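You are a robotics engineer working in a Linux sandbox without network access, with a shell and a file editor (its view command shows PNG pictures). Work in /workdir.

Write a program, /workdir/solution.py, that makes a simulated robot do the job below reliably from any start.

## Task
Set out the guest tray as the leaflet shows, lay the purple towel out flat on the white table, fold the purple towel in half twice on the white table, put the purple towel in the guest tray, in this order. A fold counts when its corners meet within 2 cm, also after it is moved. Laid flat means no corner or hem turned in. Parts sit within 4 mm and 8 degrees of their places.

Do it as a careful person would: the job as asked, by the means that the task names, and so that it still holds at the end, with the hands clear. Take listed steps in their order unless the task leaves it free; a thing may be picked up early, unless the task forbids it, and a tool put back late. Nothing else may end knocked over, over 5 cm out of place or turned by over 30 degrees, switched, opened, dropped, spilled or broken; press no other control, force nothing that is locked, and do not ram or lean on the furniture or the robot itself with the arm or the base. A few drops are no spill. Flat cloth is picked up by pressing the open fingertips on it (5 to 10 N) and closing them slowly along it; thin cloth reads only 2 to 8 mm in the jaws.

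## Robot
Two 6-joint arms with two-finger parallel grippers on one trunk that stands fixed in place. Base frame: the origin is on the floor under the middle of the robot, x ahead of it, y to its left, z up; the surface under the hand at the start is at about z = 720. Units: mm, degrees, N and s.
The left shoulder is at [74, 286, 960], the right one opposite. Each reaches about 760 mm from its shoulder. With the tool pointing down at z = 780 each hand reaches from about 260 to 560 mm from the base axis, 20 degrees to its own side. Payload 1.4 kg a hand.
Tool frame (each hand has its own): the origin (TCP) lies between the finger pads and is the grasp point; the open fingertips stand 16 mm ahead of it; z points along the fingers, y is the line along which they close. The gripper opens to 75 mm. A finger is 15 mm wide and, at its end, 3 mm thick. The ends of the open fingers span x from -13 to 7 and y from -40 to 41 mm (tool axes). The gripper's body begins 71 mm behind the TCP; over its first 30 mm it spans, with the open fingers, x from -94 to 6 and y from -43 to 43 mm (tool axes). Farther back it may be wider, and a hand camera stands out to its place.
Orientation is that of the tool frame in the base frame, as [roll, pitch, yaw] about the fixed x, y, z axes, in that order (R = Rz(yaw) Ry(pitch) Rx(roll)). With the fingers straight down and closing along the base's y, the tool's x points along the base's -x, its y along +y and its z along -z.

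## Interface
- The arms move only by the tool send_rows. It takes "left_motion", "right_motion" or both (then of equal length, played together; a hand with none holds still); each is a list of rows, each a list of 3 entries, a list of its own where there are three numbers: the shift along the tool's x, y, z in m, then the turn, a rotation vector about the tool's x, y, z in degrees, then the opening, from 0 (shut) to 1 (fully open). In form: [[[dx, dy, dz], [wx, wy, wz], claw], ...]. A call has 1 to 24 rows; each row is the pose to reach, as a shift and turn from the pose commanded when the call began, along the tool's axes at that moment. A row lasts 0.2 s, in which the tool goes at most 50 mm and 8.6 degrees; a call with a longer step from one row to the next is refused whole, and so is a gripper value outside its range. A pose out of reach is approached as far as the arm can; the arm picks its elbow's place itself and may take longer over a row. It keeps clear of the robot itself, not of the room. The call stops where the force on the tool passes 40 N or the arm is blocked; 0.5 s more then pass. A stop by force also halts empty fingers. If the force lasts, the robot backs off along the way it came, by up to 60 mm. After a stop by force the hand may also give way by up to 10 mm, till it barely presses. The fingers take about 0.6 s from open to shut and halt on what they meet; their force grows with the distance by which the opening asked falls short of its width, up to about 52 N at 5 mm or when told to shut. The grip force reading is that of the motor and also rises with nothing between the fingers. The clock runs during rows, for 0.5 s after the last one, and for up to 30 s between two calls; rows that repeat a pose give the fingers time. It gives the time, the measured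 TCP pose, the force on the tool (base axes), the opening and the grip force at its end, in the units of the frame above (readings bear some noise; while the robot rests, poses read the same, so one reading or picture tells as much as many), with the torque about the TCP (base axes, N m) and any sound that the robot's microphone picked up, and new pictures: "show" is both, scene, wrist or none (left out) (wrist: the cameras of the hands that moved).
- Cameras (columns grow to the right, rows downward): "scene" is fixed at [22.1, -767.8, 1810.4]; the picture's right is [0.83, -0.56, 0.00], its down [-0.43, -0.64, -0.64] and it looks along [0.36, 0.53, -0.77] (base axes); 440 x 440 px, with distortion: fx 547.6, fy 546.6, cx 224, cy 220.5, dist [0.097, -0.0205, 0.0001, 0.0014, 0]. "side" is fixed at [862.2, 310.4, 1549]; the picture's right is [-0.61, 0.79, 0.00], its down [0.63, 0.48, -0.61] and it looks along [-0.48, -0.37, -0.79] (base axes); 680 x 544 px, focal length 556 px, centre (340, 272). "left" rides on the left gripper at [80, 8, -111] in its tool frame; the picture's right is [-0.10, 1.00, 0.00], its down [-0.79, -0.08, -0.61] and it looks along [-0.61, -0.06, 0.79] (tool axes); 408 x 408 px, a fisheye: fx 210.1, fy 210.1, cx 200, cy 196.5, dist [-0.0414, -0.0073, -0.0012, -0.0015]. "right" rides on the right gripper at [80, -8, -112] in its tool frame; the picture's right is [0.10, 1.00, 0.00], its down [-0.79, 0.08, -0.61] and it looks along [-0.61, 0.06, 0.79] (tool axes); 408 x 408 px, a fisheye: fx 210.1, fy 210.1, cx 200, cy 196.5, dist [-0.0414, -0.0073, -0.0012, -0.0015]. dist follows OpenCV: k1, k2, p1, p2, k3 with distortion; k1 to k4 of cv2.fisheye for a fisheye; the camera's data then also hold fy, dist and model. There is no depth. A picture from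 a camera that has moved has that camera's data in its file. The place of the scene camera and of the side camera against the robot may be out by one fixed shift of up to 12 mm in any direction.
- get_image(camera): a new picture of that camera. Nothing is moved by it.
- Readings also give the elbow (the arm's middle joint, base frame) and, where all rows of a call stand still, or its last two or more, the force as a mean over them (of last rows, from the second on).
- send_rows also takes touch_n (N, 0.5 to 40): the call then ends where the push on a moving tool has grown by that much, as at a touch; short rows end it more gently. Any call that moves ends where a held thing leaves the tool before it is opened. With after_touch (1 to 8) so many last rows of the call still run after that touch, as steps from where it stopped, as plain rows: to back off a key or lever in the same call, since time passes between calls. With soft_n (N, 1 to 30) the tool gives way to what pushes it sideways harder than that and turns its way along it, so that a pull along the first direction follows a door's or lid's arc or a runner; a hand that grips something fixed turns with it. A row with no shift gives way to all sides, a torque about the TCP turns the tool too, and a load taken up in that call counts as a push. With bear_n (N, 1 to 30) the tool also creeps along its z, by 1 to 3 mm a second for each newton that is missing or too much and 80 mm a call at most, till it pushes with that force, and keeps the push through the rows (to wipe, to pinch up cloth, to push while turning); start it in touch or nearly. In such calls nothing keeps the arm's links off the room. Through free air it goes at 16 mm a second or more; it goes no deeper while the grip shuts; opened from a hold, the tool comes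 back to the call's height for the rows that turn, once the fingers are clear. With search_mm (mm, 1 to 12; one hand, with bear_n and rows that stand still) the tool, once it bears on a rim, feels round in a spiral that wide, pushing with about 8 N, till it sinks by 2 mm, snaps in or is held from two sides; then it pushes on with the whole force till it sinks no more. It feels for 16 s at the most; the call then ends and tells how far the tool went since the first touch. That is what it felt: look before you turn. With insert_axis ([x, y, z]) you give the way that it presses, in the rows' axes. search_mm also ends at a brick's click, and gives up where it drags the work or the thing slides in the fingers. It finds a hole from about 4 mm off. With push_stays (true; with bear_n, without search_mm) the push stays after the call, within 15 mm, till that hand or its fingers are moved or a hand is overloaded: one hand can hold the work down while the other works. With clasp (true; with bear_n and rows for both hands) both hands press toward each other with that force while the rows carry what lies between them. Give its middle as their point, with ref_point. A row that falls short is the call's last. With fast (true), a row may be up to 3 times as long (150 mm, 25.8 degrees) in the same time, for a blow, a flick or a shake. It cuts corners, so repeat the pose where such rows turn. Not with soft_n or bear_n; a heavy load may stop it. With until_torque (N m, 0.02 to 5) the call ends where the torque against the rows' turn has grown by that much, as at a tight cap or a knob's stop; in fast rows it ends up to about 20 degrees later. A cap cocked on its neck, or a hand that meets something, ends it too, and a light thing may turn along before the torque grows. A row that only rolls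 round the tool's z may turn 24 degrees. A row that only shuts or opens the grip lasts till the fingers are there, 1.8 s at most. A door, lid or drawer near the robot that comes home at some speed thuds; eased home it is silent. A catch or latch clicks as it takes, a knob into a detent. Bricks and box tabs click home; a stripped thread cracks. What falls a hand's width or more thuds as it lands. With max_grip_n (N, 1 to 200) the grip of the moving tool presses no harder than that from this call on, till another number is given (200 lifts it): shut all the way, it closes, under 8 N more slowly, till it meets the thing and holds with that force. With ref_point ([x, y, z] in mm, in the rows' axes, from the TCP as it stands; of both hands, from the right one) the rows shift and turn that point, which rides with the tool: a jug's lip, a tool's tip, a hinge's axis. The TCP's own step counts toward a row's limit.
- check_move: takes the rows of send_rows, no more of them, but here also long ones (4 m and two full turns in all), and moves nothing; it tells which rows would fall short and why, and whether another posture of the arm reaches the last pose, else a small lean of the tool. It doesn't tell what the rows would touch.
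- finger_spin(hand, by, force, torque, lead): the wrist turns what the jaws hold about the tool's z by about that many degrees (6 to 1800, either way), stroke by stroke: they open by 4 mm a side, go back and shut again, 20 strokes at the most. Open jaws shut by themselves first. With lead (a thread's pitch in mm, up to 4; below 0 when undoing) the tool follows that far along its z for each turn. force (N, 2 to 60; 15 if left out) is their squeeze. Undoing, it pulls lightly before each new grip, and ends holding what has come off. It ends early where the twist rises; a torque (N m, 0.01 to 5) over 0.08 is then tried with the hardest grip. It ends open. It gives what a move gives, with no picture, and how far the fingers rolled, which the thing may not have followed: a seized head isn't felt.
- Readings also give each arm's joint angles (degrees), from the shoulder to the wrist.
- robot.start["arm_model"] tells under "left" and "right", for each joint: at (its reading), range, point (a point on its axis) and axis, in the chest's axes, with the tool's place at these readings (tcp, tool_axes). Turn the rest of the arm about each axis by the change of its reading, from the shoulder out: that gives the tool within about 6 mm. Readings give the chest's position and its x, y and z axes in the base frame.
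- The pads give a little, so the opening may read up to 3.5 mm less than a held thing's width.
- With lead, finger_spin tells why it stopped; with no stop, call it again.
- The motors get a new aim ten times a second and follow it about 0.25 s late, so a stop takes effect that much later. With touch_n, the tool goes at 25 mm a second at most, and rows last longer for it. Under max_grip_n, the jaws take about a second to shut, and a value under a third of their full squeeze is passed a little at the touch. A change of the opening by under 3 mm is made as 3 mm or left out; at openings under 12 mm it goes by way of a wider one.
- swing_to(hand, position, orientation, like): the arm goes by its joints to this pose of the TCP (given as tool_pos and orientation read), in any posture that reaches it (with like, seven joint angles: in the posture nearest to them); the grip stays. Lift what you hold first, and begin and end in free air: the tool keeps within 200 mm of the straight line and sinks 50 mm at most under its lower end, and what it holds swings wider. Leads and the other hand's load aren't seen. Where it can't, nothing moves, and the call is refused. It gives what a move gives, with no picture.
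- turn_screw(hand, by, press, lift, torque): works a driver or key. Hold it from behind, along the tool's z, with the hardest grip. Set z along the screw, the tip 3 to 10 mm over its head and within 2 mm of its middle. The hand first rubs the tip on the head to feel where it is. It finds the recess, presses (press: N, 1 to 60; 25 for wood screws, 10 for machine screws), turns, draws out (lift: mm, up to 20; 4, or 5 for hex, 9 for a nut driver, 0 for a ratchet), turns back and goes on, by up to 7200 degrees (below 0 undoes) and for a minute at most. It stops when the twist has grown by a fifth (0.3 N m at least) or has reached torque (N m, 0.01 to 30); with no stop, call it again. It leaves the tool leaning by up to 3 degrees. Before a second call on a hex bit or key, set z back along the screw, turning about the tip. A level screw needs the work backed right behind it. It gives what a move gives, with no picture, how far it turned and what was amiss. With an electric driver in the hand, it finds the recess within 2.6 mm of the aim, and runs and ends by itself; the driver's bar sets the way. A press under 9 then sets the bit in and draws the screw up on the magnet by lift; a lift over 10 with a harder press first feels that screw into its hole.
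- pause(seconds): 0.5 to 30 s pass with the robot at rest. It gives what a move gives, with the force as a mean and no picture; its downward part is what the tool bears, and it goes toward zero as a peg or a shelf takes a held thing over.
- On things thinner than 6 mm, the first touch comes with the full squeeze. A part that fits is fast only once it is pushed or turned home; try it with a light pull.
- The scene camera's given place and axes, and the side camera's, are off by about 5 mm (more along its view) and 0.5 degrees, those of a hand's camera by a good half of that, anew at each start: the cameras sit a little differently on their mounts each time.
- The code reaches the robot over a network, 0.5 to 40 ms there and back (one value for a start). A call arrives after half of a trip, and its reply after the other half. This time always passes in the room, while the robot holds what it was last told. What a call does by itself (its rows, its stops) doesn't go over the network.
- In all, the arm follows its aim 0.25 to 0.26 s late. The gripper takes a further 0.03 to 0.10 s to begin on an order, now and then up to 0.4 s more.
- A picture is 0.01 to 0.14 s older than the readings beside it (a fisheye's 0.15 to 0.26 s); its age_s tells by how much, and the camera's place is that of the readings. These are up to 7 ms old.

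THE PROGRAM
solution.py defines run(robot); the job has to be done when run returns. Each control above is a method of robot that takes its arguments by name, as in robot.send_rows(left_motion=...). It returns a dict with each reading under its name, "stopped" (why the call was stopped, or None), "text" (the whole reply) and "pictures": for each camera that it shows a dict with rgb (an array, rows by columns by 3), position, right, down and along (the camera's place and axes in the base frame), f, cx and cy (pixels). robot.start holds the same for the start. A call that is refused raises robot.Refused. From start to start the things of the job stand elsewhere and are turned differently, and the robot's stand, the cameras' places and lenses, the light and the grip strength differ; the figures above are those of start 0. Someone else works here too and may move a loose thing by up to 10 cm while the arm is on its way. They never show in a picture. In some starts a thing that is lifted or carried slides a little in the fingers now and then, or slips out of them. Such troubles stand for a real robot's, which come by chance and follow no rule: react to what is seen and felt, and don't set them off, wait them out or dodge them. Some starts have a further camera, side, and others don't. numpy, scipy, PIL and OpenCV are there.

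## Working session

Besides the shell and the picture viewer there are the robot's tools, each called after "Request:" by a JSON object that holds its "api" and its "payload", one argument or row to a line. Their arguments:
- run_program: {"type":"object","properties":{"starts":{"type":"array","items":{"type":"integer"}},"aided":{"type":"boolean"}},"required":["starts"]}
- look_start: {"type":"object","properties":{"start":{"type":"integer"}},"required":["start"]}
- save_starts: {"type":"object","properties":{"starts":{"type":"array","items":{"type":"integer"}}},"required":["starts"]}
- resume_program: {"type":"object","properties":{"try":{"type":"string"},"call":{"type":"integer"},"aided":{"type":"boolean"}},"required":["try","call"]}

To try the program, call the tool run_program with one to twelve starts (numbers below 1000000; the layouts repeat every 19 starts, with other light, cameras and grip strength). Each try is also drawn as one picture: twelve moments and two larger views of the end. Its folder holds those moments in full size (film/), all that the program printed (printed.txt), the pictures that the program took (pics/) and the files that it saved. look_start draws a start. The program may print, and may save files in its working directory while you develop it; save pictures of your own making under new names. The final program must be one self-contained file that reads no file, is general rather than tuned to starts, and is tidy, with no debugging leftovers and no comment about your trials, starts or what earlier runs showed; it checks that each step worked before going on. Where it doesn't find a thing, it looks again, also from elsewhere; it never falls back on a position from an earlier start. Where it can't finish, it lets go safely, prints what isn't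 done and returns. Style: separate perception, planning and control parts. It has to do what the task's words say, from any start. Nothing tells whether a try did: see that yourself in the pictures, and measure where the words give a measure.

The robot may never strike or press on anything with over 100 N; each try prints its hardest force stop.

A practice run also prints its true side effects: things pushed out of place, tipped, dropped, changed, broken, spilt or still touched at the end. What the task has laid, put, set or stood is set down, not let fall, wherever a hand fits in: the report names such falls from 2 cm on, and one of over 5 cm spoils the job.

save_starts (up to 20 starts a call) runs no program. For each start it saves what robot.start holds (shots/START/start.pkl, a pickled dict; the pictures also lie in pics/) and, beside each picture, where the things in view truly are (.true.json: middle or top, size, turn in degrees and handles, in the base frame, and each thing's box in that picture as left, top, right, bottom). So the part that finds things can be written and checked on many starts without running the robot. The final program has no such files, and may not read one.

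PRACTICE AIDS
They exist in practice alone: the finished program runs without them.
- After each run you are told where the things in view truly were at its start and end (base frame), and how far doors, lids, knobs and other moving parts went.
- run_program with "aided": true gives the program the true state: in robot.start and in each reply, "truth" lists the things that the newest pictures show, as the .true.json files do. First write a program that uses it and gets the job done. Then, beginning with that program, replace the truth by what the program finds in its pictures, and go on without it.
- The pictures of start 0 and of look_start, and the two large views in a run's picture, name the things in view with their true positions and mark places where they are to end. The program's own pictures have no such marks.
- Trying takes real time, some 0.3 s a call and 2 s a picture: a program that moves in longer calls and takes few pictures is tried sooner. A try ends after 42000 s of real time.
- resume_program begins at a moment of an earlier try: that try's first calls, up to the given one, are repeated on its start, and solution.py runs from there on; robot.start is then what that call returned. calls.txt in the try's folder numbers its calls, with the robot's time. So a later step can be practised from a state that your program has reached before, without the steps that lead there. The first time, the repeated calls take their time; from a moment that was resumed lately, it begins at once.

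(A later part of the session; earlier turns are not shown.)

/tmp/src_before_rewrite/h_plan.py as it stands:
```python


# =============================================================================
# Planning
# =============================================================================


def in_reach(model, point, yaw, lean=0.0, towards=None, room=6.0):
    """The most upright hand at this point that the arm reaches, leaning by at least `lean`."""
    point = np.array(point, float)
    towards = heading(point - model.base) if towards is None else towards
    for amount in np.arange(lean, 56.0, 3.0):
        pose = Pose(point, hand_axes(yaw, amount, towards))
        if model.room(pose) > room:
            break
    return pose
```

View /workdir/tmp/a.png

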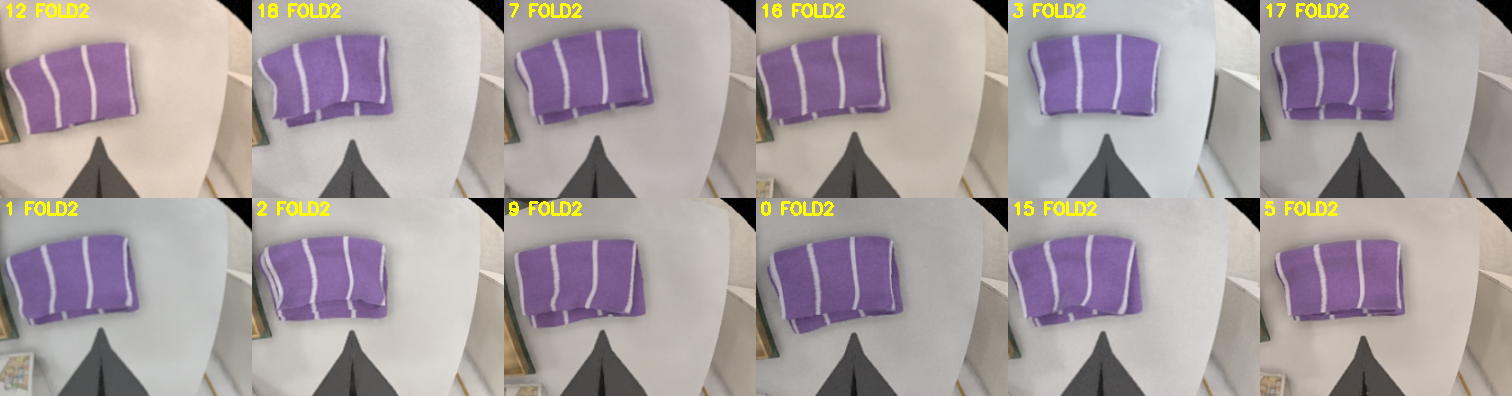

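```bash
cd /workdir && python t36.py 021 FOLD2 | cut -c1-170; grep -E "corner|pressed|pinched|goal|short" runs/021_start0/out.txt | tail -18 | head -15 | cut -d' ' -f4- | cut -c1-130; cat t36.py
```

```text
  0 tipR [61.0, 40.0, 750.0] tipL [55.0, 30.0, 746.0] loop 27.1 13.7 low [-68,23,37] [-63,17,43] fin [-23,-8,26] [19,-3,8] [11,2,4] goalerr [17.7.] moved [1.-1.] w 5.8 6.
  1 tipR [56.0, 13.0, 748.0] tipL [51.0, 33.0, 746.0] loop 6.0 4.0 low [-59,6,40] [-58,17,51] fin [-22,-10,15] [-2,-2,12] [3,2,7] goalerr [2.-1.] moved [0.0.] w 6.7 7.8
 12 tipR [55.0, 40.0, 749.0] tipL [51.0, 30.0, 746.0] loop 12.1 15.4 low [-54,-7,28] [-26,3,49] fin [0,-8,24] [6,-3,11] [11,1,5] goalerr [14.-3.] moved [0.-1.] w 8.1 9.9
 15 tipR [60.0, 47.0, 748.0] tipL [50.0, 27.0, 745.0] loop 61.2 9.6 low [-69,6,35] [-31,4,47] fin [-15,-8,17] [-9,-6,11] [14,2,7] goalerr [17.10.] moved [0.0.] w 7.1 3.9
 16 tipR [56.0, 14.0, 749.0] tipL [53.0, 35.0, 745.0] loop -6.9 7.5 low [-68,-2,33] [-64,7,65] fin [-24,-12,29] [-3,-3,12] [-11,0,6] goalerr [-5.-2.] moved [0.0.] w 5.9 7
 17 tipR [59.0, 48.0, 746.0] tipL [52.0, 29.0, 747.0] loop 46.9 5.3 low [-79,12,29] [-54,15,46] fin [-30,3,20] [-23,4,12] [-3,-5,3] goalerr [1.0.] moved [0.0.] w 7.7 7.6
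 18 tipR [59.0, 27.0, 746.0] tipL [58.0, 38.0, 747.0] loop 2.1 11.2 low [-67,-2,28] [-57,38,24] fin [-35,-6,30] [-55,38,22] [-20,-2,6] goalerr [-4.-15.] moved [0.0.] w 4.
  2 tipR [56.0, 12.0, 748.0] tipL [53.0, 34.0, 746.0] loop 21.0 10.1 low [-52,10,41] [-50,12,51] fin [-22,10,26] [-5,1,12] [6,1,6] goalerr [9.1.] moved [0.0.] w 6.1 8.9
  3 tipR [51.0, 61.0, 754.0] tipL [55.0, 36.0, 749.0] loop 18.4 -3.3 low [-67,25,49] [-36,8,52] fin [-10,3,24] [-2,-3,16] [3,-3,6] goalerr [2.-14.] moved [-3.-3.] w 7.8 8
  5 tipR [56.0, 37.0, 751.0] tipL [55.0, 30.0, 746.0] loop 12.9 5.4 low [-74,5,33] [-50,-2,49] fin [-23,-5,25] [-19,-10,11] [-6,-4,6] goalerr [-6.3.] moved [-1.-1.] w 6.1
  7 tipR [57.0, 53.0, 750.0] tipL [53.0, 31.0, 746.0] loop 4.2 0.0 low [-88,5,24] [-85,-1,33] fin [-26,-11,20] [-4,-10,10] [-9,-6,5] goalerr [-4.-5.] moved [0.0.] w 7.4 7
  9 tipR [59.0, 64.0, 755.0] tipL [57.0, 35.0, 747.0] loop 13.0 15.0 low [-86,8,45] [-86,6,55] fin [-37,-21,14] [-6,-14,9] [-4,-4,5] goalerr [-3.-7.] moved [4.-2.] w 4.2 
pressed [322,245,725] [0,0,8] |
pressed [472,292,724] [-1,0,7] |
corner [326,93] [311,108] TRUE [[310,99,725],[581,116,723],[593,118,729],[322,95,739]] 0.52
corner [307,305] [302,306] TRUE [[310,99,725],[581,116,723],[593,118,729],[322,95,739]] 0.52
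pressed [318,146,725] [1,-2,15] | [312,288,722] [-2,2,9] |
pinched [338,160,730] [-3,-2,7] 6.7 | [328,284,722] [-3,1,4] 7.0 |
goal [455,121] [493,128]
goal [438,300] [474,322] TRUE [[271,107,835],[479,110,723],[490,113,729],[270,109,849]] 0.39
goal [493,128] [494,120]
goal [474,322] [472,322] TRUE [[384,124,799],[479,110,723],[491,113,729],[386,122,807]] 0.28
short right loop 30.5 stripe None tip 84 44 793 w 5.8
short left loop 21.7 stripe None tip 80 30 778 w 6.7
goal [494,120] [495,119]
goal [472,322] [472,323] TRUE [[409,125,760],[479,110,723],[490,113,729],[414,120,766]] 0.27
short right loop 27.1 stripe None tip 61 40 750 w 5.8
import re,sys,numpy as np,glob
np.set_printoptions(precision=0,suppress=True,linewidth=250)
run=sys.argv[1];tag=sys.argv[2]
for f in sorted(glob.glob(f'runs/{run}_start*/out.txt')):
    L=open(f).read().split('\n');idx=[i for i,l in enumerate(L) if 'TOWEL '+tag in l]
    if not idx: continue
    i=idx[0];fin=np.array(eval(re.search(r'(\[\[.*?\]\])',L[i])[1]),float)
    j=max(k for k in range(i) if 'short right' in L[k]);low=np.array(eval(re.search(r'TRUE (\[\[.*?\]\])',L[j-1])[1]),float)
    tip=[list(map(float,re.search(r'loop (\S+) stripe (\S+) tip (\S+) (\S+) (\S+) w (\S+)',L[j+k].replace('None','nan')).groups())) for k in(0,1)]
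    g=[eval('('+re.search(r'goal (\[.*?\] \S+)',L[j-2+k])[1].replace(' ',',')+')') for k in(0,1)];g=[np.array(b if b else a,float) for a,b in g]
    way=np.array([g[1][1]-g[0][1],g[0][0]-g[1][0]]);way/=np.linalg.norm(way);A=np.array([[way[0],way[1],0],[-way[1],way[0],0],[0,0,1]])
    k=max(k for k in range(i) if 'pinched' in L[k]);pin=re.findall(r'\[(-?\d+),(-?\d+),(\d{3})\] \S+ (\S+)',L[k])
    o=1 if tag=='FOLD2' else 0
    rel=lambda C:((C-C[o])@A.T).round().astype(int).tolist()
    s=lambda v:str(v).replace(' ','')
    a,b=(0,3) if o else (3,2)
    print(f.split('start')[1][:-8].rjust(3),'tipR',tip[0][2:5],'tipL',tip[1][2:5],'loop',tip[0][0],tip[1][0],'low',s(rel(low)[a]),s(rel(low)[b]),'fin',s(rel(fin)[a]),s(rel(fin)[b]),s(rel(fin)[2 if o else 1]),'goalerr',s(((np.r_[g[0],0]-low[o])@A.T)[:2].round()),'moved',s((fin[o]-low[o])[:2]),'w',tip[0][5],tip[1][5])
```

```bash
cd /workdir
cat src/f_towel.py
```

```text
# =============================================================================
# Perception: the towel
# =============================================================================

CLOTH_RIM = 2.5
HEM_BAND = 7.5


def left_of(way):
    return vec(-way[1], way[0])


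class Line:
    """A line on the table through `point`; `normal` points off the cloth."""

    def __init__(self, point, normal):
        self.point, self.normal = np.array(point[:2], float), unit(normal)

    def beyond(self, point):
        return float((point[:2] - self.point) @ self.normal)

    def moved(self, distance):
        return Line(self.point + self.normal * distance, self.normal)

    def foot(self, point):
        return point[:2] - self.normal * self.beyond(point)

    def meet(self, other):
        return np.linalg.solve([self.normal, other.normal], [self.normal @ self.point, other.normal @ other.point])


class ClothSight:
    """What a few pictures show of the purple cloth, asked for by places in the world."""

    def __init__(self, *views):
        self.views = views
        self.layers = []
        for view in views:
            purple = np.clip(view.saturation / 0.3 - 0.5, 0, 1) * view.coloured(268, 27, 0.0, 25)
            self.layers.append(np.dstack([purple, view.unknown()]).astype(np.float32))

    def purple(self, places, z):
        """From 0 to 1 at each place, as the nearest camera that sees it has it; nan where none does."""
        points = np.concatenate([places, np.full(places.shape[:-1] + (1,), z)], axis=-1)
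        result, nearest = np.full(places.shape[:-1], np.nan), np.full(places.shape[:-1], np.inf)
        for view, layers in zip(self.views, self.layers):
            values = sample(layers, view.project(points))
            distance = np.linalg.norm(points - view.camera.p, axis=-1)
            better = (values[..., 1] < 0.1) & (distance < nearest)
            result[better], nearest[better] = values[..., 0][better], distance[better]
        return result

    def border(self, middle, normal, length, z, reach=20.0, outermost=False):
        """The line near `middle` where the purple ends toward `normal`; None if it isn't seen."""
        along, offsets = np.arange(-length / 2, length / 2 + 1, 3.0), np.arange(-reach - 10, reach + 4, 0.5)
        side = left_of(normal)
        profiles = self.purple(middle + along[:, None, None] * side + offsets[None, :, None] * normal, z)
        found = []
        for place, profile in zip(along, profiles):
            ends = [k for k in np.flatnonzero((profile[:-1] > 0.5) & (profile[1:] <= 0.5))
                    if 20 <= k < len(offsets) - 6 and (profile[k - 20:k] > 0.5).all() and (profile[k + 1:k + 6] <= 0.5).all()]
            if ends:
                found.append((place, offsets[ends].max() if outermost else min(offsets[ends], key=abs)))
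        if len(found) < 5:
            return None
        places, shifts = np.array(found).T
        weights = (np.abs(shifts - np.median(shifts)) < 4 + 0.1 * length) * 1.0
        design = np.c_[np.ones(len(places)), places]
        for scale in (6.0, 3.0, 2.0, 2.0):
            shift, slope = np.linalg.solve(design.T @ (design * weights[:, None]) + np.diag([1e-6, 150.0]),
                                           design.T @ (weights * shifts))
            weights = 1 / (1 + ((shifts - shift - slope * places) / scale) ** 2) ** 2
        if weights.sum() < 3.5:
            return None
        return Line(middle + normal * (shift + 0.25), normal - slope * side)

    def edge(self, middle, normal, length, z, reach=20.0, hem=False):
        """An outer edge of the cloth. At a hem a white band lies beyond the purple."""
        line = self.border(middle, normal, length, z, reach, outermost=not hem)
        return line and line.moved(HEM_BAND if hem else -CLOTH_RIM)

    def stripe(self, middle, normal, length, z, reach=28.0):
        near = self.border(middle - normal * STRIPE_WIDTH / 2, normal, length, z, reach)
        far = near and self.border(near.point + near.normal * STRIPE_WIDTH, -near.normal, length, z, 7.0)
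        return far and Line((near.point + far.point) / 2, near.normal - far.normal)

    def corner(self, guess, way, side, z, reach, hems):
        """The edges that face `way` and `side` and meet near the guess; None unless both are seen."""
        lines = [Line(guess, way), Line(guess, side)]
        for search in (reach, 8.0):
            for k in (1, 0):
                own, other = lines[k], lines[1 - k]
                middle = own.foot(own.meet(other) - other.normal * 45)
                lines[k] = self.edge(middle, own.normal, 66.0, z, search, hems[k])
                if lines[k] is None:
                    return None
        return lines


class Outline:
    """The towel as it lies: its corners far right, far left, near left and near right, and the area it covers.

    `hems` tells whether the stripes run along its far edge, and whether along its right one.
    """

    def __init__(self, corners, area, hems):
        self.corners, self.area, self.hems = np.array(corners), area, hems
        self.far_right, self.far_left, self.near_left, self.near_right = self.corners
        self.middle = self.corners.mean(axis=0)
        self.ahead = unit(self.far_right + self.far_left - self.near_left - self.near_right)
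        self.left = left_of(self.ahead)
        self.half = vec(self.ahead @ (self.far_right + self.far_left - 2 * self.middle),
                        self.left @ (self.far_left + self.near_left - 2 * self.middle)) / 2
        self.lengths = vec(norm(self.far_right - self.near_right), norm(self.far_left - self.near_left))
        self.widths = vec(norm(self.near_left - self.near_right), norm(self.far_left - self.far_right))


def find_towel(sight, z, near_corner, far_corner):
    """The outline of the largest piece of purple cloth between these bounds; None unless it is seen well."""
    cell = 2.0
    places = np.stack(np.meshgrid(*[np.arange(low, high, cell) for low, high in zip(near_corner, far_corner)],
                                  indexing="ij"), axis=-1)
    purple = sight.purple(places, z)
    cloth = cv2.morphologyEx((purple > 0.5).astype(np.uint8), cv2.MORPH_OPEN, np.ones((3, 3)))
    cloth = ndimage.binary_fill_holes(cv2.morphologyEx(cloth, cv2.MORPH_CLOSE, np.ones((11, 11)), borderValue=0))
    labels, count = ndimage.label(cloth)
    if count == 0:
        return None
    cloth = labels == 1 + np.argmax(np.bincount(labels.ravel())[1:])
    around = ndimage.binary_dilation(cloth, iterations=3) & ~cloth
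    if cloth.sum() * cell ** 2 < 12000 or np.isnan(purple[around]).mean() > 0.25:
        return None
    slopes = np.array(np.gradient(cv2.GaussianBlur(np.nan_to_num(purple, nan=1.0), (0, 0), 1.5)))
    across_stripes = np.sum((slopes[0] + 1j * slopes[1])[ndimage.binary_erosion(cloth, iterations=6)] ** 2)
    grain = np.angle(across_stripes, deg=True) / 2
    ahead, hems = direction(wrap(grain, 90.0)), (abs(grain) < 45, abs(grain) >= 45)
    points, corners = places[cloth], []
    for end, flank in ((1, -1), (1, 1), (-1, 1), (-1, -1)):
        way, side = ahead * end, left_of(ahead) * flank
        rough = points[np.argmax(points @ (way + side))]
        lines = sight.corner(rough, way, side, z, 14.0, hems)
        fine = rough if lines is None else lines[0].meet(lines[1])
        corners.append(fine if norm(fine - rough) < 14 else rough)
    return Outline(corners, cloth.sum() * cell ** 2, hems)
```

```bash
cd /workdir && ls && wc -l src/*.py exp/dev.py exp/e18.py && cat exp/e18.py
```

```text
build.py
dbg.py
dry.py
ed.py
exp
lastrun.py
lib.py
pics
pics.py
runs
shots
solution.py
src
start0
t1.py
t10.py
t11.py
t12.py
t13.py
t14.py
t15.py
t16.py
t17.py
t18.py
t2.py
t20.py
t21.py
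t22.py
t23.py
t24.py
t25.py
t26.py
t27.py
t28.py
t29.py
t3.py
t30.py
t31.py
t32.py
t33.py
t34.py
t35.py
t36.py
t37.py
t38.py
t39.py
t4.py
t40.py
t41.py
t42.py
t43.py
t5.py
t6.py
t7.py
t8.py
t9.py
tmp
tools_mont.py
   93 src/a_geometry.py
   36 src/b_shapes.py
  177 src/c_camera.py
  100 src/d_tray.py
  146 src/f_towel.py
  115 src/g_kinematics.py
   46 src/h_plan.py
  207 src/i_towel_plan.py
  177 src/j_control.py
   72 src/k_scene.py
  191 src/m_towel.py
   65 exp/dev.py
   30 exp/e18.py
 1455 total
#        a1 q a2 across drag
TABLEV={2:(10,0,14,0,8),3:(10,12,40,20,20),7:(10,24,55,-15,8),9:(20,12,55,0,20),16:(20,24,14,20,8),0:(20,0,40,-15,20),
 5:(35,24,40,0,8),15:(35,0,55,20,20),1:(35,12,14,-15,20),12:(50,0,40,20,8),17:(50,12,55,0,8),18:(50,24,26,0,20)}
v=TABLEV.get(START%19,TABLEV[2]);big=v[2]>45
TUNE={("on",1):14,("on",2):12,("low",1):14,("low",2):14,"sweep":(22,15),('bite',1):30,('bite',2):44,('outside',1):18,('outside',2):18,'tail':8,'across':v[3],'drag':v[4],('stripe',1):7,('stripe',-1):0,
 ('right',1):(0,v[0],17),('left',1):(0,20,17-v[1]),('right',2):(30 if big else 25,v[2],-8),('left',2):(-24 if big else -20,20 if v[2]>30 else 26,-8),
 ('back',1,1):0,('back',1,-1):0,('back',2,-1):12,('back',2,1):4,('tip',-1):58,('tip',1):52,('tilt',1):0,('tilt',2):5}
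def closeup(w,t,rec):
    R=w.right;c=t.far_right
    w.left.move(in_reach(w.left.model,(380,w.place.middle+160,940),0.0))
    R.move(tips_at(R.model,(c[0]-20,c[1]+10,830),90,20),tips_at(R.model,(c[0]-20,c[1]+30,785),90,22),opening=75,dwell=2);R.picture();rec.mark('closeup')
    w.park_right()
def experiment(robot):
    rec,body,scene,L,R=begin(robot)
    w=TowelWork(body,scene)
    if rec.fake:
        C=[np.array(rec.truth['purple towel']['own_corners'])[:,:2]];p=w.place
        def rect(c,hx,hy,h=0,hems=(True,False)): return Outline([np.array(c)+turned(vec(a*hx,b*hy),h) for a,b in((1,-1),(1,1),(-1,1),(-1,-1))],1,hems)
        seq=[Outline(C[0],1,(True,False)),rect((p.near+205,p.middle),205,135),rect((394,p.middle),102,135),rect((432,p.middle+90),102,135,-43),rect(p.turned,135,102,4,(False,True)),rect((392,p.turned[1]),68,102,0,(False,True))]
        if C[0][:2,0].mean()<p.far-30: seq.insert(1,rect((p.far-120,p.middle),120,135))
        globals()['find_towel']=lambda *a:seq.pop(0)
        ClothSight.corner=ClothSight.edge=ClothSight.stripe=lambda *a,**k:None;scene.look=lambda a:a.picture()
    say('variant',v,'yb',w.place.board_side)
    w.park_right()
    t=w.lay_flat();rec.towel('FLAT')
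    t=w.fold_once(t);rec.towel('FOLD1')
    t=w.turn_doubled(t);rec.towel('TURNED');rec.state(body,scene)
    t=w.fold_again(t);rec.towel('FOLD2');rec.state(body,scene)
    closeup(w,t,rec)
    w.carry(t);rec.towel('END','left');0
```

```bash
cd /workdir && cat src/m_towel.py
```

```text
# =============================================================================
# The job: the towel
# =============================================================================

PINCH_PRESS = 8.0
PULL_PRESS = 5.0
LEAST_CLOTH = 1.5


class TowelWork:
    def __init__(self, body, scene):
        self.body, self.scene = body, scene
        self.left, self.right = body.left, body.right
        self.place = Workplace(scene.board)

    def park_right(self):
        arm = self.right
        arm.move(in_reach(arm.model, at_height(arm.pose.p, max(arm.pose.p[2], 870)), arm.pose.yaw - 180),
                 in_reach(arm.model, (330, self.place.board_side - 190, 920), 50.0))

    def park_right_far(self):
        self.right.move(in_reach(self.right.model, (200, -560, 950), -40.0))

    def survey(self, layers, xs):
        """The towel's outline, seen by the left hand from above these x; once more from higher up if need be."""
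        arm, views = self.left, []
        for z, sideways in ((930, 0), (990, 50), (990, -50)):
            for x in sorted(xs, key=lambda x: abs(x - arm.pose.p[0])):
                y = self.place.middle + (30 if layers < 2 else 0) + sideways
                arm.move(in_reach(arm.model, (x, y, z), 0.0), opening=0, dwell=2)
                views.append(self.scene.look(arm))
            towel = find_towel(ClothSight(*views), TABLE + layers * LAYER, *self.place.bounds)
            if towel is not None:
                trace("survey", towel.corners.astype(int).tolist(), towel.lengths, towel.widths, truth=True)  #dev
                self.sight = ClothSight(*views)
                return towel
        raise Trouble("the towel isn't found")

    def lay_flat(self):
        for _ in range(8):
            towel = self.survey(1, (340, 520))
            pulls = flattening_pulls(towel, self.place)
            if not pulls:
                return towel
            self.draw(next((pull for pull in pulls if pull.room(self.left.model) > 3), pulls[-1]))
        raise Trouble("the towel doesn't lie flat")

    def turn_doubled(self, towel):
        for _ in range(6):
            pull = next_turn(towel, self.place)
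            if pull is None:
                return towel
            self.draw(pull, 2)
            towel = self.survey(2, (350, 480))
        raise Trouble("the towel isn't turned for its second fold")

    def draw(self, pull, layers=1):
        arm = self.left
        touch = pull.poses(arm.model, TABLE + 2 * layers)[0]
        arm.move(touch.shifted(UP * 70), touch.shifted(UP * 14), opening=FULL_OPENING)
        self.press({arm: touch}, PULL_PRESS)
        z = TABLE + 2 * layers + arm.pose.p[2] - touch.p[2]
        arm.move(*pull.poses(arm.model, z)[1:], stride=20, swing=4, dwell=1)
        trace("drawn", *[(s[0], round(s[1])) for s in (pull.stations[0], pull.stations[-1])], arm.tip, arm.force, "z", round(z))  #dev
        arm.shift(UP * 6, rows=2, press=0)
        arm.shift(UP * 50)

    def press(self, poses, force):
        """Sets the fingertips down at these poses and presses with about this force."""
        self.body.move({arm: [pose] for arm, pose in poses.items()}, rows=3, dwell=1, press=force)
        trace("pressed", *[(arm.tip, arm.force) for arm in poses])  #dev
        for _ in range(2):
            for arm in poses:
                arm.aim.press = max(arm.force[2], 0.0)
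            if all(abs(arm.force[2] - force) < 2.5 for arm in poses):
                return
            self.body.move({arm: [at_level(pose, min(pose.p[2], arm.pose.p[2]) if arm.force[2] < 2 else arm.pose.p[2])]
                            for arm, pose in poses.items()}, rows=2, press=force)

    def pinch(self, poses, shift):
        """Presses the open fingertips down and shuts them slowly, while the hands move by `shift`."""
        arms = list(poses)
        self.press(poses, PINCH_PRESS)
        goals = {arm: [arm.pose.shifted(at_height(shift, 0))] for arm in arms}
        for _ in range(3):
            rows = max(2, round(max(arm.aim.opening for arm in arms) / 8))
            if not self.body.move(goals, rows=rows, dwell=1, opening=0, press=PINCH_PRESS):
                break
            for arm in arms:
                arm.aim.opening = arm.width
        trace("pinched", *[(arm.tip, arm.force, arm.width) for arm in arms])  #dev
        self.body.move({arm: [arm.pose.shifted(UP * 3)] for arm in arms}, rows=2, opening=0, press=0)

    def take_edge(self, fold):
        arms = [end.arm for end in fold.ends]
        for end in reversed(fold.ends):
            pose = fold.pinch_pose(end)
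            end.arm.move(pose.shifted(UP * 90), pose.shifted(UP * 30), opening=fold.opening, dwell=2)
        for end in fold.ends:
            lines = ClothSight(end.arm.picture()).corner(end.corner, -fold.way, fold.side(end), fold.top, 22.0, fold.hems)
            trace("corner", end.corner, lines and lines[0].meet(lines[1]), truth=True)  #dev
            if lines is not None:
                end.corner = lines[0].meet(lines[1])
        poses = {end.arm: fold.pinch_pose(end) for end in fold.ends}
        self.body.move({arm: [pose.shifted(UP * 10)] for arm, pose in poses.items()}, rows=2)
        self.body.settle({arm: pose.shifted(UP * 10) for arm, pose in poses.items()}, tolerance=2.0, tries=1)
        self.pinch(poses, fold.way * fold.opening / 4)
        if min(arm.width for arm in arms) < LEAST_CLOTH:
            raise Trouble("the towel's edge isn't in the fingers")

    def find_goals(self, fold, reach):
        sights = {}
        for end in fold.ends:
            sights[end] = ClothSight(end.arm.picture())
            lines = sights[end].corner(end.goal, fold.way, fold.side(end), fold.top, reach, fold.hems)
            trace("goal", end.goal, lines and lines[0].meet(lines[1]), truth=end is fold.ends[1])  #dev
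            if lines is not None:
                end.goal = lines[0].meet(lines[1])
        fold.square_to_goals()
        return sights

    def shortfall(self, fold, end, sight):
        """By how much the laid-over edge will stay short of its goal, from how much cloth the fold has taken."""
        inside = end.goal - fold.side(end) * 45
        loop = sight.edge(inside - fold.way * fold.length / 2, -fold.way, 60.0, fold.top + 3 * fold.layers, 30.0)
        by_loop = loop and 2 * (-loop.beyond(inside) - fold.length / 2 + 4)
        expected = 2 * STRIPE_PITCH + (0.8 * by_loop if loop else 15)
        stripe = fold.layers == 1 and sight.stripe(inside - fold.way * expected, fold.way, 60.0, fold.top + 6, 24.0) or None
        by_stripe = stripe and stripe.beyond(inside) - 2 * STRIPE_PITCH
        trace("short", end.arm.side, "loop", by_loop and round(by_loop, 1), "stripe", by_stripe and round(by_stripe, 1), "tip", round((end.goal - end.arm.tip[:2]) @ fold.way), round((end.goal - end.arm.tip[:2]) @ fold.side(end)), round(end.arm.tip[2]), "w", end.arm.width)  #dev
        return by_stripe and by_stripe - TUNE["stripe", end.flank] if fold.layers == 1 else 0

    def fold(self, fold):
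        self.take_edge(fold)
        self.body.move(fold.raised(), stride=24, swing=6, dwell=2)
        self.find_goals(fold, 45.0)
        lowest = 58.0 if fold.layers == 1 else 48.0
        self.body.move({end.arm: fold.arc(end, lowest) for end in fold.ends}, stride=22, swing=6, dwell=2)
        short = {end: lowest + fold.bite - 17 + TUNE['back', fold.layers, end.flank] for end in fold.ends}
        for reach in (26.0, 14.0, 14.0):
            sights = self.find_goals(fold, reach)
            missing = {end: self.shortfall(fold, end, sights[end]) or 0.0 for end in fold.ends}
            if max(missing.values()) < 4:
                break
            for end in fold.ends:
                short[end] = (end.goal - end.arm.tip[:2]) @ fold.way - np.clip(missing[end], 0, 20)
            self.body.move({end.arm: [fold.pose(end, short[end], lowest)] for end in fold.ends}, rows=2, dwell=1)
        if fold.layers == 2:
            short = {end: TUNE["tip", end.flank] + TUNE["on", 2] for end in fold.ends}
        self.body.move({end.arm: [fold.pose(end, short[end] - TUNE["on", fold.layers], TUNE["low", fold.layers])] for end in fold.ends}, rows=3, dwell=2)
        sights = self.find_goals(fold, 12.0)  #dev
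        [self.shortfall(fold, end, sights[end]) for end in fold.ends]  #dev
        self.unroll([end.arm for end in fold.ends], fold.way)

    def unroll(self, arms, way):
        """Opens the fingers with the trailing one at rest, then lets that one sweep the tuck open."""
        self.body.move({arm: [arm.pose.shifted(at_height(way * TUNE["sweep"][0], 4))] for arm in arms}, rows=4, dwell=1, opening=44)
        self.body.move({arm: [arm.pose.shifted(at_height(way * TUNE["sweep"][1], 22)), arm.pose.shifted(at_height(way * TUNE["sweep"][1], 110))]
                        for arm in arms}, stride=20)

    def fold_once(self, towel):
        self.fold(Fold(towel, 1, self.place, self.left, self.right))
        self.park_right()
        return self.survey(2, (430,))

    def fold_again(self, towel):
        self.fold(Fold(towel, 2, self.place, self.left, self.right))
        self.park_right()
        return self.survey(4, (410,))

    def carry(self, towel):
        arm = self.left
        self.park_right_far()
        carry = Carry(towel, self.scene.tray, arm.model)
        pose = carry.pinch_pose()
        arm.move(pose.shifted(UP * 100), pose.shifted(UP * 34), opening=carry.opening, dwell=1)
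        arm.settle(pose.shifted(UP * 34), tolerance=2.0, tries=1)
        self.pinch({arm: pose}, vec(0, 0))
        arm.picture()  #dev
        trace("held", arm.tip, arm.width, truth=True)  #dev
        arm.move(*carry.way_over(arm.pose), stride=28, swing=6, dwell=2)
        self.scene.look(arm)
        trace("over", arm.tip, arm.width, truth=True)  #dev
        arm.move(*carry.way_down(), stride=18, swing=5, dwell=1)
        arm.picture()  #dev
        trace("down", arm.tip, arm.width, arm.force, truth=True)  #dev
        arm.shift(at_height(carry.way * (carry.opening / 2 - 8), 0), rows=8, dwell=1, opening=carry.opening)
        trace("opened", arm.tip, arm.width, arm.force)  #dev
        arm.move(arm.pose.shifted(UP * 50), in_reach(arm.model, at_height(carry.foot + carry.way * 60 + LEFT * 20, 900), carry.yaw), dwell=2)
```

```bash
cd /workdir && cat src/i_towel_plan.py src/h_plan.py
```

```text
# =============================================================================
# Planning: the towel
# =============================================================================

AHEAD, LEFT = vec(1.0, 0.0), vec(0.0, 1.0)


def turned(way, degrees):
    return turn([0, 0, degrees])[:2, :2] @ way


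class Workplace:
    """Where the towel is worked on: left of the board, clear of the robot, in reach of both hands."""

    def __init__(self, board):
        self.board_side = board.p[1] + BOARD_HALF[1]
        self.right = float(np.clip(20.0, self.board_side + 45, self.board_side + 100))
        self.middle = self.right + TOWEL_WIDTH / 2
        self.near = max(240.0, board.p[0] - BOARD_HALF[0] - 10)
        self.far = 682.0
        self.fold_lines = {1: 292.0, 2: 312.0}
        self.turned = vec(428.0, self.middle - 20)
        self.bounds = vec(130.0, self.board_side - 120), vec(800.0, self.board_side + 520)


class Pull:
    """Fingertips pressed on the cloth draw it along. They begin at `start`, and each leg adds stations."""

    def __init__(self, start, yaw):
        self.stations = [(start, yaw)]

    def by(self, shift, swing=0.0):
        start, yaw = self.stations[-1]
        count = math.ceil(max(norm(shift) / 45, abs(swing) / 12))
        self.stations += [(start + shift * k / count, yaw + swing * k / count) for k in range(1, count + 1)]
        return self

    def around(self, lever, swing):
        """Swings about the point that lies `lever` from the fingers."""
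        start, yaw = self.stations[-1]
        for angle in np.linspace(0, swing, math.ceil(abs(swing) / 12) + 1)[1:]:
            self.stations.append((start + lever - turned(lever, angle), yaw + angle))
        return self

    def poses(self, model, z):
        poses = []
        for place, yaw in self.stations:
            clear_of_body = min(0.0, (place[0] - 295) * 0.3) * max(0.0, math.cos(math.radians(yaw)))
            poses.append(tips_level_at(model, at_height(place, z), yaw, clear_of_body))
        return poses

    def room(self, model):
        return min(model.room(pose) for pose in self.poses(model, TABLE))


def flattening_pulls(towel, place):
    """Pulls that take the towel further toward lying flat in its place, the best first; none once it does."""
    far, near = (towel.far_right + towel.far_left) / 2, (towel.near_right + towel.near_left) / 2
    far_way = -left_of(unit(towel.far_left - towel.far_right))
    near_way = -left_of(unit(towel.near_left - towel.near_right))
    slack = TOWEL_LENGTH - towel.lengths
    misplaced = (min(towel.near_right[0], towel.near_left[0]) < 218 or towel.near_right[0] > place.near + 75
                 or abs(heading(near_way)) > 14 or not -30 < near[1] - place.middle < 45)
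    if slack.max() < 14 and not misplaced:
        return []
    room_ahead = place.far - far[0]
    if slack.min() > 40 or misplaced:
        ends = [(far - far_way * 22, far_way, vec(place.far - 22, place.middle + 10)),
                (near + near_way * 22, near_way, vec(place.near + 10, place.middle))]
        return [Pull(start, heading(way)).by(end - start, -heading(way)) for start, way, end in ends[0 if room_ahead > 30 else 1:]]
    ends = [(near + near_way * 22, -towel.ahead), (far - far_way * 22, towel.ahead)]
    side = towel.left * (1 if slack[1] > slack[0] else -1)
    return [Pull(start + side * aside, heading(towel.ahead)).by(way * (slack.max() + 25))
            for aside in (80, 40) for start, way in (ends if near[0] - place.near > room_ahead else ends[::-1])]


def tow(towel, swing, target):
    """The pull that turns the towel by `swing` and takes its middle nearest to the target.

    Drawn by one edge, the cloth follows like a trailer: it stays flat, and turns about a point beyond its middle.
    """
    choices = []
    for way, half in zip((towel.ahead, towel.left, -towel.ahead, -towel.left), np.tile(towel.half, 2)):
        hitch = half - 30
        pivot = 0.32 * norm(towel.half) ** 2 / hitch
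        rest = target - towel.middle - pivot * (turned(way, swing) - way)
        drawn = way * np.clip(rest @ way, 0, 140)
        yaw = wrap(heading(way) + swing / 2 + 20, 180) - 20 - swing / 2
        choices.append((norm(rest - drawn), Pull(towel.middle + way * hitch, yaw).by(drawn).around(-way * (hitch + pivot), swing)))
    return min(choices, key=lambda choice: choice[0])[1]


def next_turn(towel, place):
    """The pull that takes the doubled towel further toward lying with its hems on the right; None once it does."""
    across_stripes = towel.ahead if towel.hems[0] else towel.left
    swing = -45 - wrap(heading(across_stripes) + 45, 180)
    if swing < -65:
        return tow(towel, swing / 2, towel.middle + vec(38, 90))
    off = towel.middle - place.turned
    if abs(swing) < 14 and min(towel.near_left[0], towel.near_right[0]) > 262 and off[0] < 50 and abs(off[1]) < 38:
        return None
    return tow(towel, swing, place.turned)


def tilted(pose, way, degrees):
    """Turned about its fingertips so that the finger toward `way` stands higher."""
    tips, rotation = pose.outward(UP * FINGERTIP), turn(vec(way[1], -way[0], 0) * degrees)
    return Pose(tips + rotation @ (pose.p - tips), rotation @ pose.R)


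class End:
    """One end of the edge that a fold takes over, with the corner that it has to meet."""

    def __init__(self, arm, corner, flank, lean, inset, drift):
        self.arm, self.corner, self.flank, self.lean, self.inset, self.drift = arm, corner, flank, lean, inset, drift
        self.goal = None


class Fold:
    """The near edge is pinched near both its ends, lifted, and laid over onto the far edge.

    One finger stands on the table and one on the cloth, `bite` from the edge. The tuck between them
    unrolls the way the edge is carried.
    """

    def __init__(self, towel, layers, place, left, right):
        self.layers, self.hems, self.way = layers, towel.hems, towel.ahead
        self.length = TOWEL_LENGTH if layers == 1 else TOWEL_WIDTH
        self.bite = TUNE["bite", layers]
        self.opening = self.bite + TUNE["outside", layers]
        self.top = TABLE + layers * LAYER
        self.free = self.length / 2 - self.bite
        self.ends = [End(right, towel.near_right, -1, *TUNE["right", layers]), End(left, towel.near_left, 1, *TUNE["left", layers])]
        self.middle = towel.middle + self.way * (place.fold_lines[layers] - towel.middle[0]) / self.way[0]

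    def side(self, end):
        return left_of(self.way) * end.flank

    @property
    def yaw(self):
        return heading(self.way) + 90

    def pinch_pose(self, end):
        middle = end.corner + self.way * (self.bite - self.opening / 2) - self.side(end) * end.inset
        level = tips_level_at(end.arm.model, at_height(middle, TABLE + self.layers), self.yaw, end.lean)
        return tilted(level, self.way, TUNE["tilt", self.layers])

    def raised(self):
        """Poses that lift the edge and draw the rest of the cloth till its middle is near the fold's line."""
        span = norm(self.ends[0].arm.tip[:2] - self.ends[1].arm.tip[:2]) + sum(end.inset for end in self.ends)
        poses = {}
        for end in self.ends:
            place = self.middle - self.way * 38 + self.side(end) * (span / 2 - end.inset)
            end.goal = place + self.way * (self.length / 2 + 38) + self.side(end) * end.inset
            high = tips_at(end.arm.model, at_height(place, TABLE + 1.42 * self.free - 19), self.yaw, end.lean)
            poses[end.arm] = [end.arm.pose.shifted(UP * 30), high]
        return poses

    def square_to_goals(self):
        self.way = left_of(unit(self.ends[0].goal - self.ends[1].goal))

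    def pose(self, end, short, height):
        place = end.goal - self.way * short - self.side(end) * end.inset + left_of(self.way) * end.drift
        return tips_at(end.arm.model, at_height(place, self.top + height), self.yaw, end.lean)

    def arc(self, end, lowest):
        """Keeps the lifted cloth just slack enough that the fold doesn't roll beyond the middle."""
        heights = np.linspace(self.free, lowest, 4)
        return [self.pose(end, height + self.bite + spare + TUNE['back', self.layers, end.flank], height) for height, spare in zip(heights, (22, 4, -8, -17))]


class Carry:
    """The folded towel is pinched from above near its closed end, hung from there, and laid into the bay hems first."""

    def __init__(self, towel, tray, model):
        self.model = model
        self.opening, length = FULL_OPENING, TOWEL_LENGTH / 2
        self.hanging = length - self.opening - TUNE["tail"]
        self.pick_way, self.pick_yaw = towel.left, heading(towel.ahead)
        self.grip = (towel.far_left + towel.near_left) / 2 - towel.left * (TUNE["tail"] + self.opening / 2) + towel.ahead * TUNE["across"]
        self.way, self.yaw = tray.R[:2, 0], tray.yaw - 90
        self.foot = tray.outward(at_height(BAY + vec(-length / 2 - 6, 4 - TUNE["across"]), 0))[:2]
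        farthest = tips_at(model, at_height(self.foot + self.way * (self.hanging + self.opening / 2), TRAY_FLOOR), self.yaw)
        self.lean = 0.8 * math.degrees(math.acos(-farthest.R[2, 2]))

    def pinch_pose(self):
        return tips_level_at(self.model, at_height(self.grip, TABLE + 8), self.pick_yaw, self.lean)

    def pose(self, along, z):
        return tips_at(self.model, at_height(self.foot + self.way * along, z), self.yaw, self.lean)

    def way_over(self, start):
        height = TRAY_TOP + self.hanging + 64
        lifted = start.shifted(at_height(-self.pick_way * 0.6 * self.hanging, 0.7 * self.hanging))
        return [start.shifted(UP * 25), lifted, at_level(lifted, height + FINGERTIP), self.pose(0, height)]

    def way_down(self):
        """The hems touch the floor first and are drawn on a little, so that all layers lie straight."""
        shares = ((0.03, 1.0), (0.35, 0.86), (0.7, 0.58), (0.95, 0.3))
        return [self.pose(along * self.hanging, TRAY_FLOOR + up * (self.hanging + 36)) for along, up in shares] + [
            self.pose(self.hanging + TUNE["drag"], TRAY_FLOOR + 16)]


def at_level(pose, z):
    return Pose(at_height(pose.p, z), pose.R)


# =============================================================================
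# Planning: hand poses
# =============================================================================


def least_lean(model, pose_at, most=50.0):
    """The pose_at(lean) with the least lean that the arm reaches with room to spare, or else the roomiest."""
    rooms = []
    for lean in np.arange(0.0, most + 1, 5.0):
        rooms.append(model.room(pose_at(lean)))
        if rooms[-1] > 5:
            low, high = max(lean - 5, 0), lean
            while high - low > 1:
                middle = (low + high) / 2
                low, high = (low, middle) if model.room(pose_at(middle)) > 5 else (middle, high)
            return pose_at(high)
    return pose_at(5.0 * np.argmax(rooms))


def leaning_out(model, point, axes, lean):
    """These axes with the fingers swung away from the arm's shoulder."""
    outward = direction(heading(point - model.base))
    return turn(vec(outward[1], -outward[0], 0) * lean) @ axes


def in_reach(model, point, yaw, lean=0.0):
    """The hand at this point, leaning outward as far as the arm needs."""
    point = np.array(point, float)
    return least_lean(model, lambda more: Pose(point, leaning_out(model, point, hand_axes(yaw, lean), more)))


def on_tips(point, axes):
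    return Pose(point - axes[:, 2] * FINGERTIP + UP * 6 * abs(axes[2, 0]), axes)


def tips_at(model, point, yaw, lean=0.0):
    """The hand with its fingertips at this point, leaning outward as far as the arm needs."""
    return least_lean(model, lambda more: on_tips(point, leaning_out(model, point, hand_axes(yaw, lean), more)))


def tips_level_at(model, point, yaw, lean=0.0):
    """The hand with both fingertips at this point's height: it leans only about the line of closing."""
    sense = 1 if abs(wrap(heading(point - model.base) - yaw)) < 90 else -1
    return least_lean(model, lambda more: on_tips(point, hand_axes(yaw, lean + sense * more)), 40.0)
```

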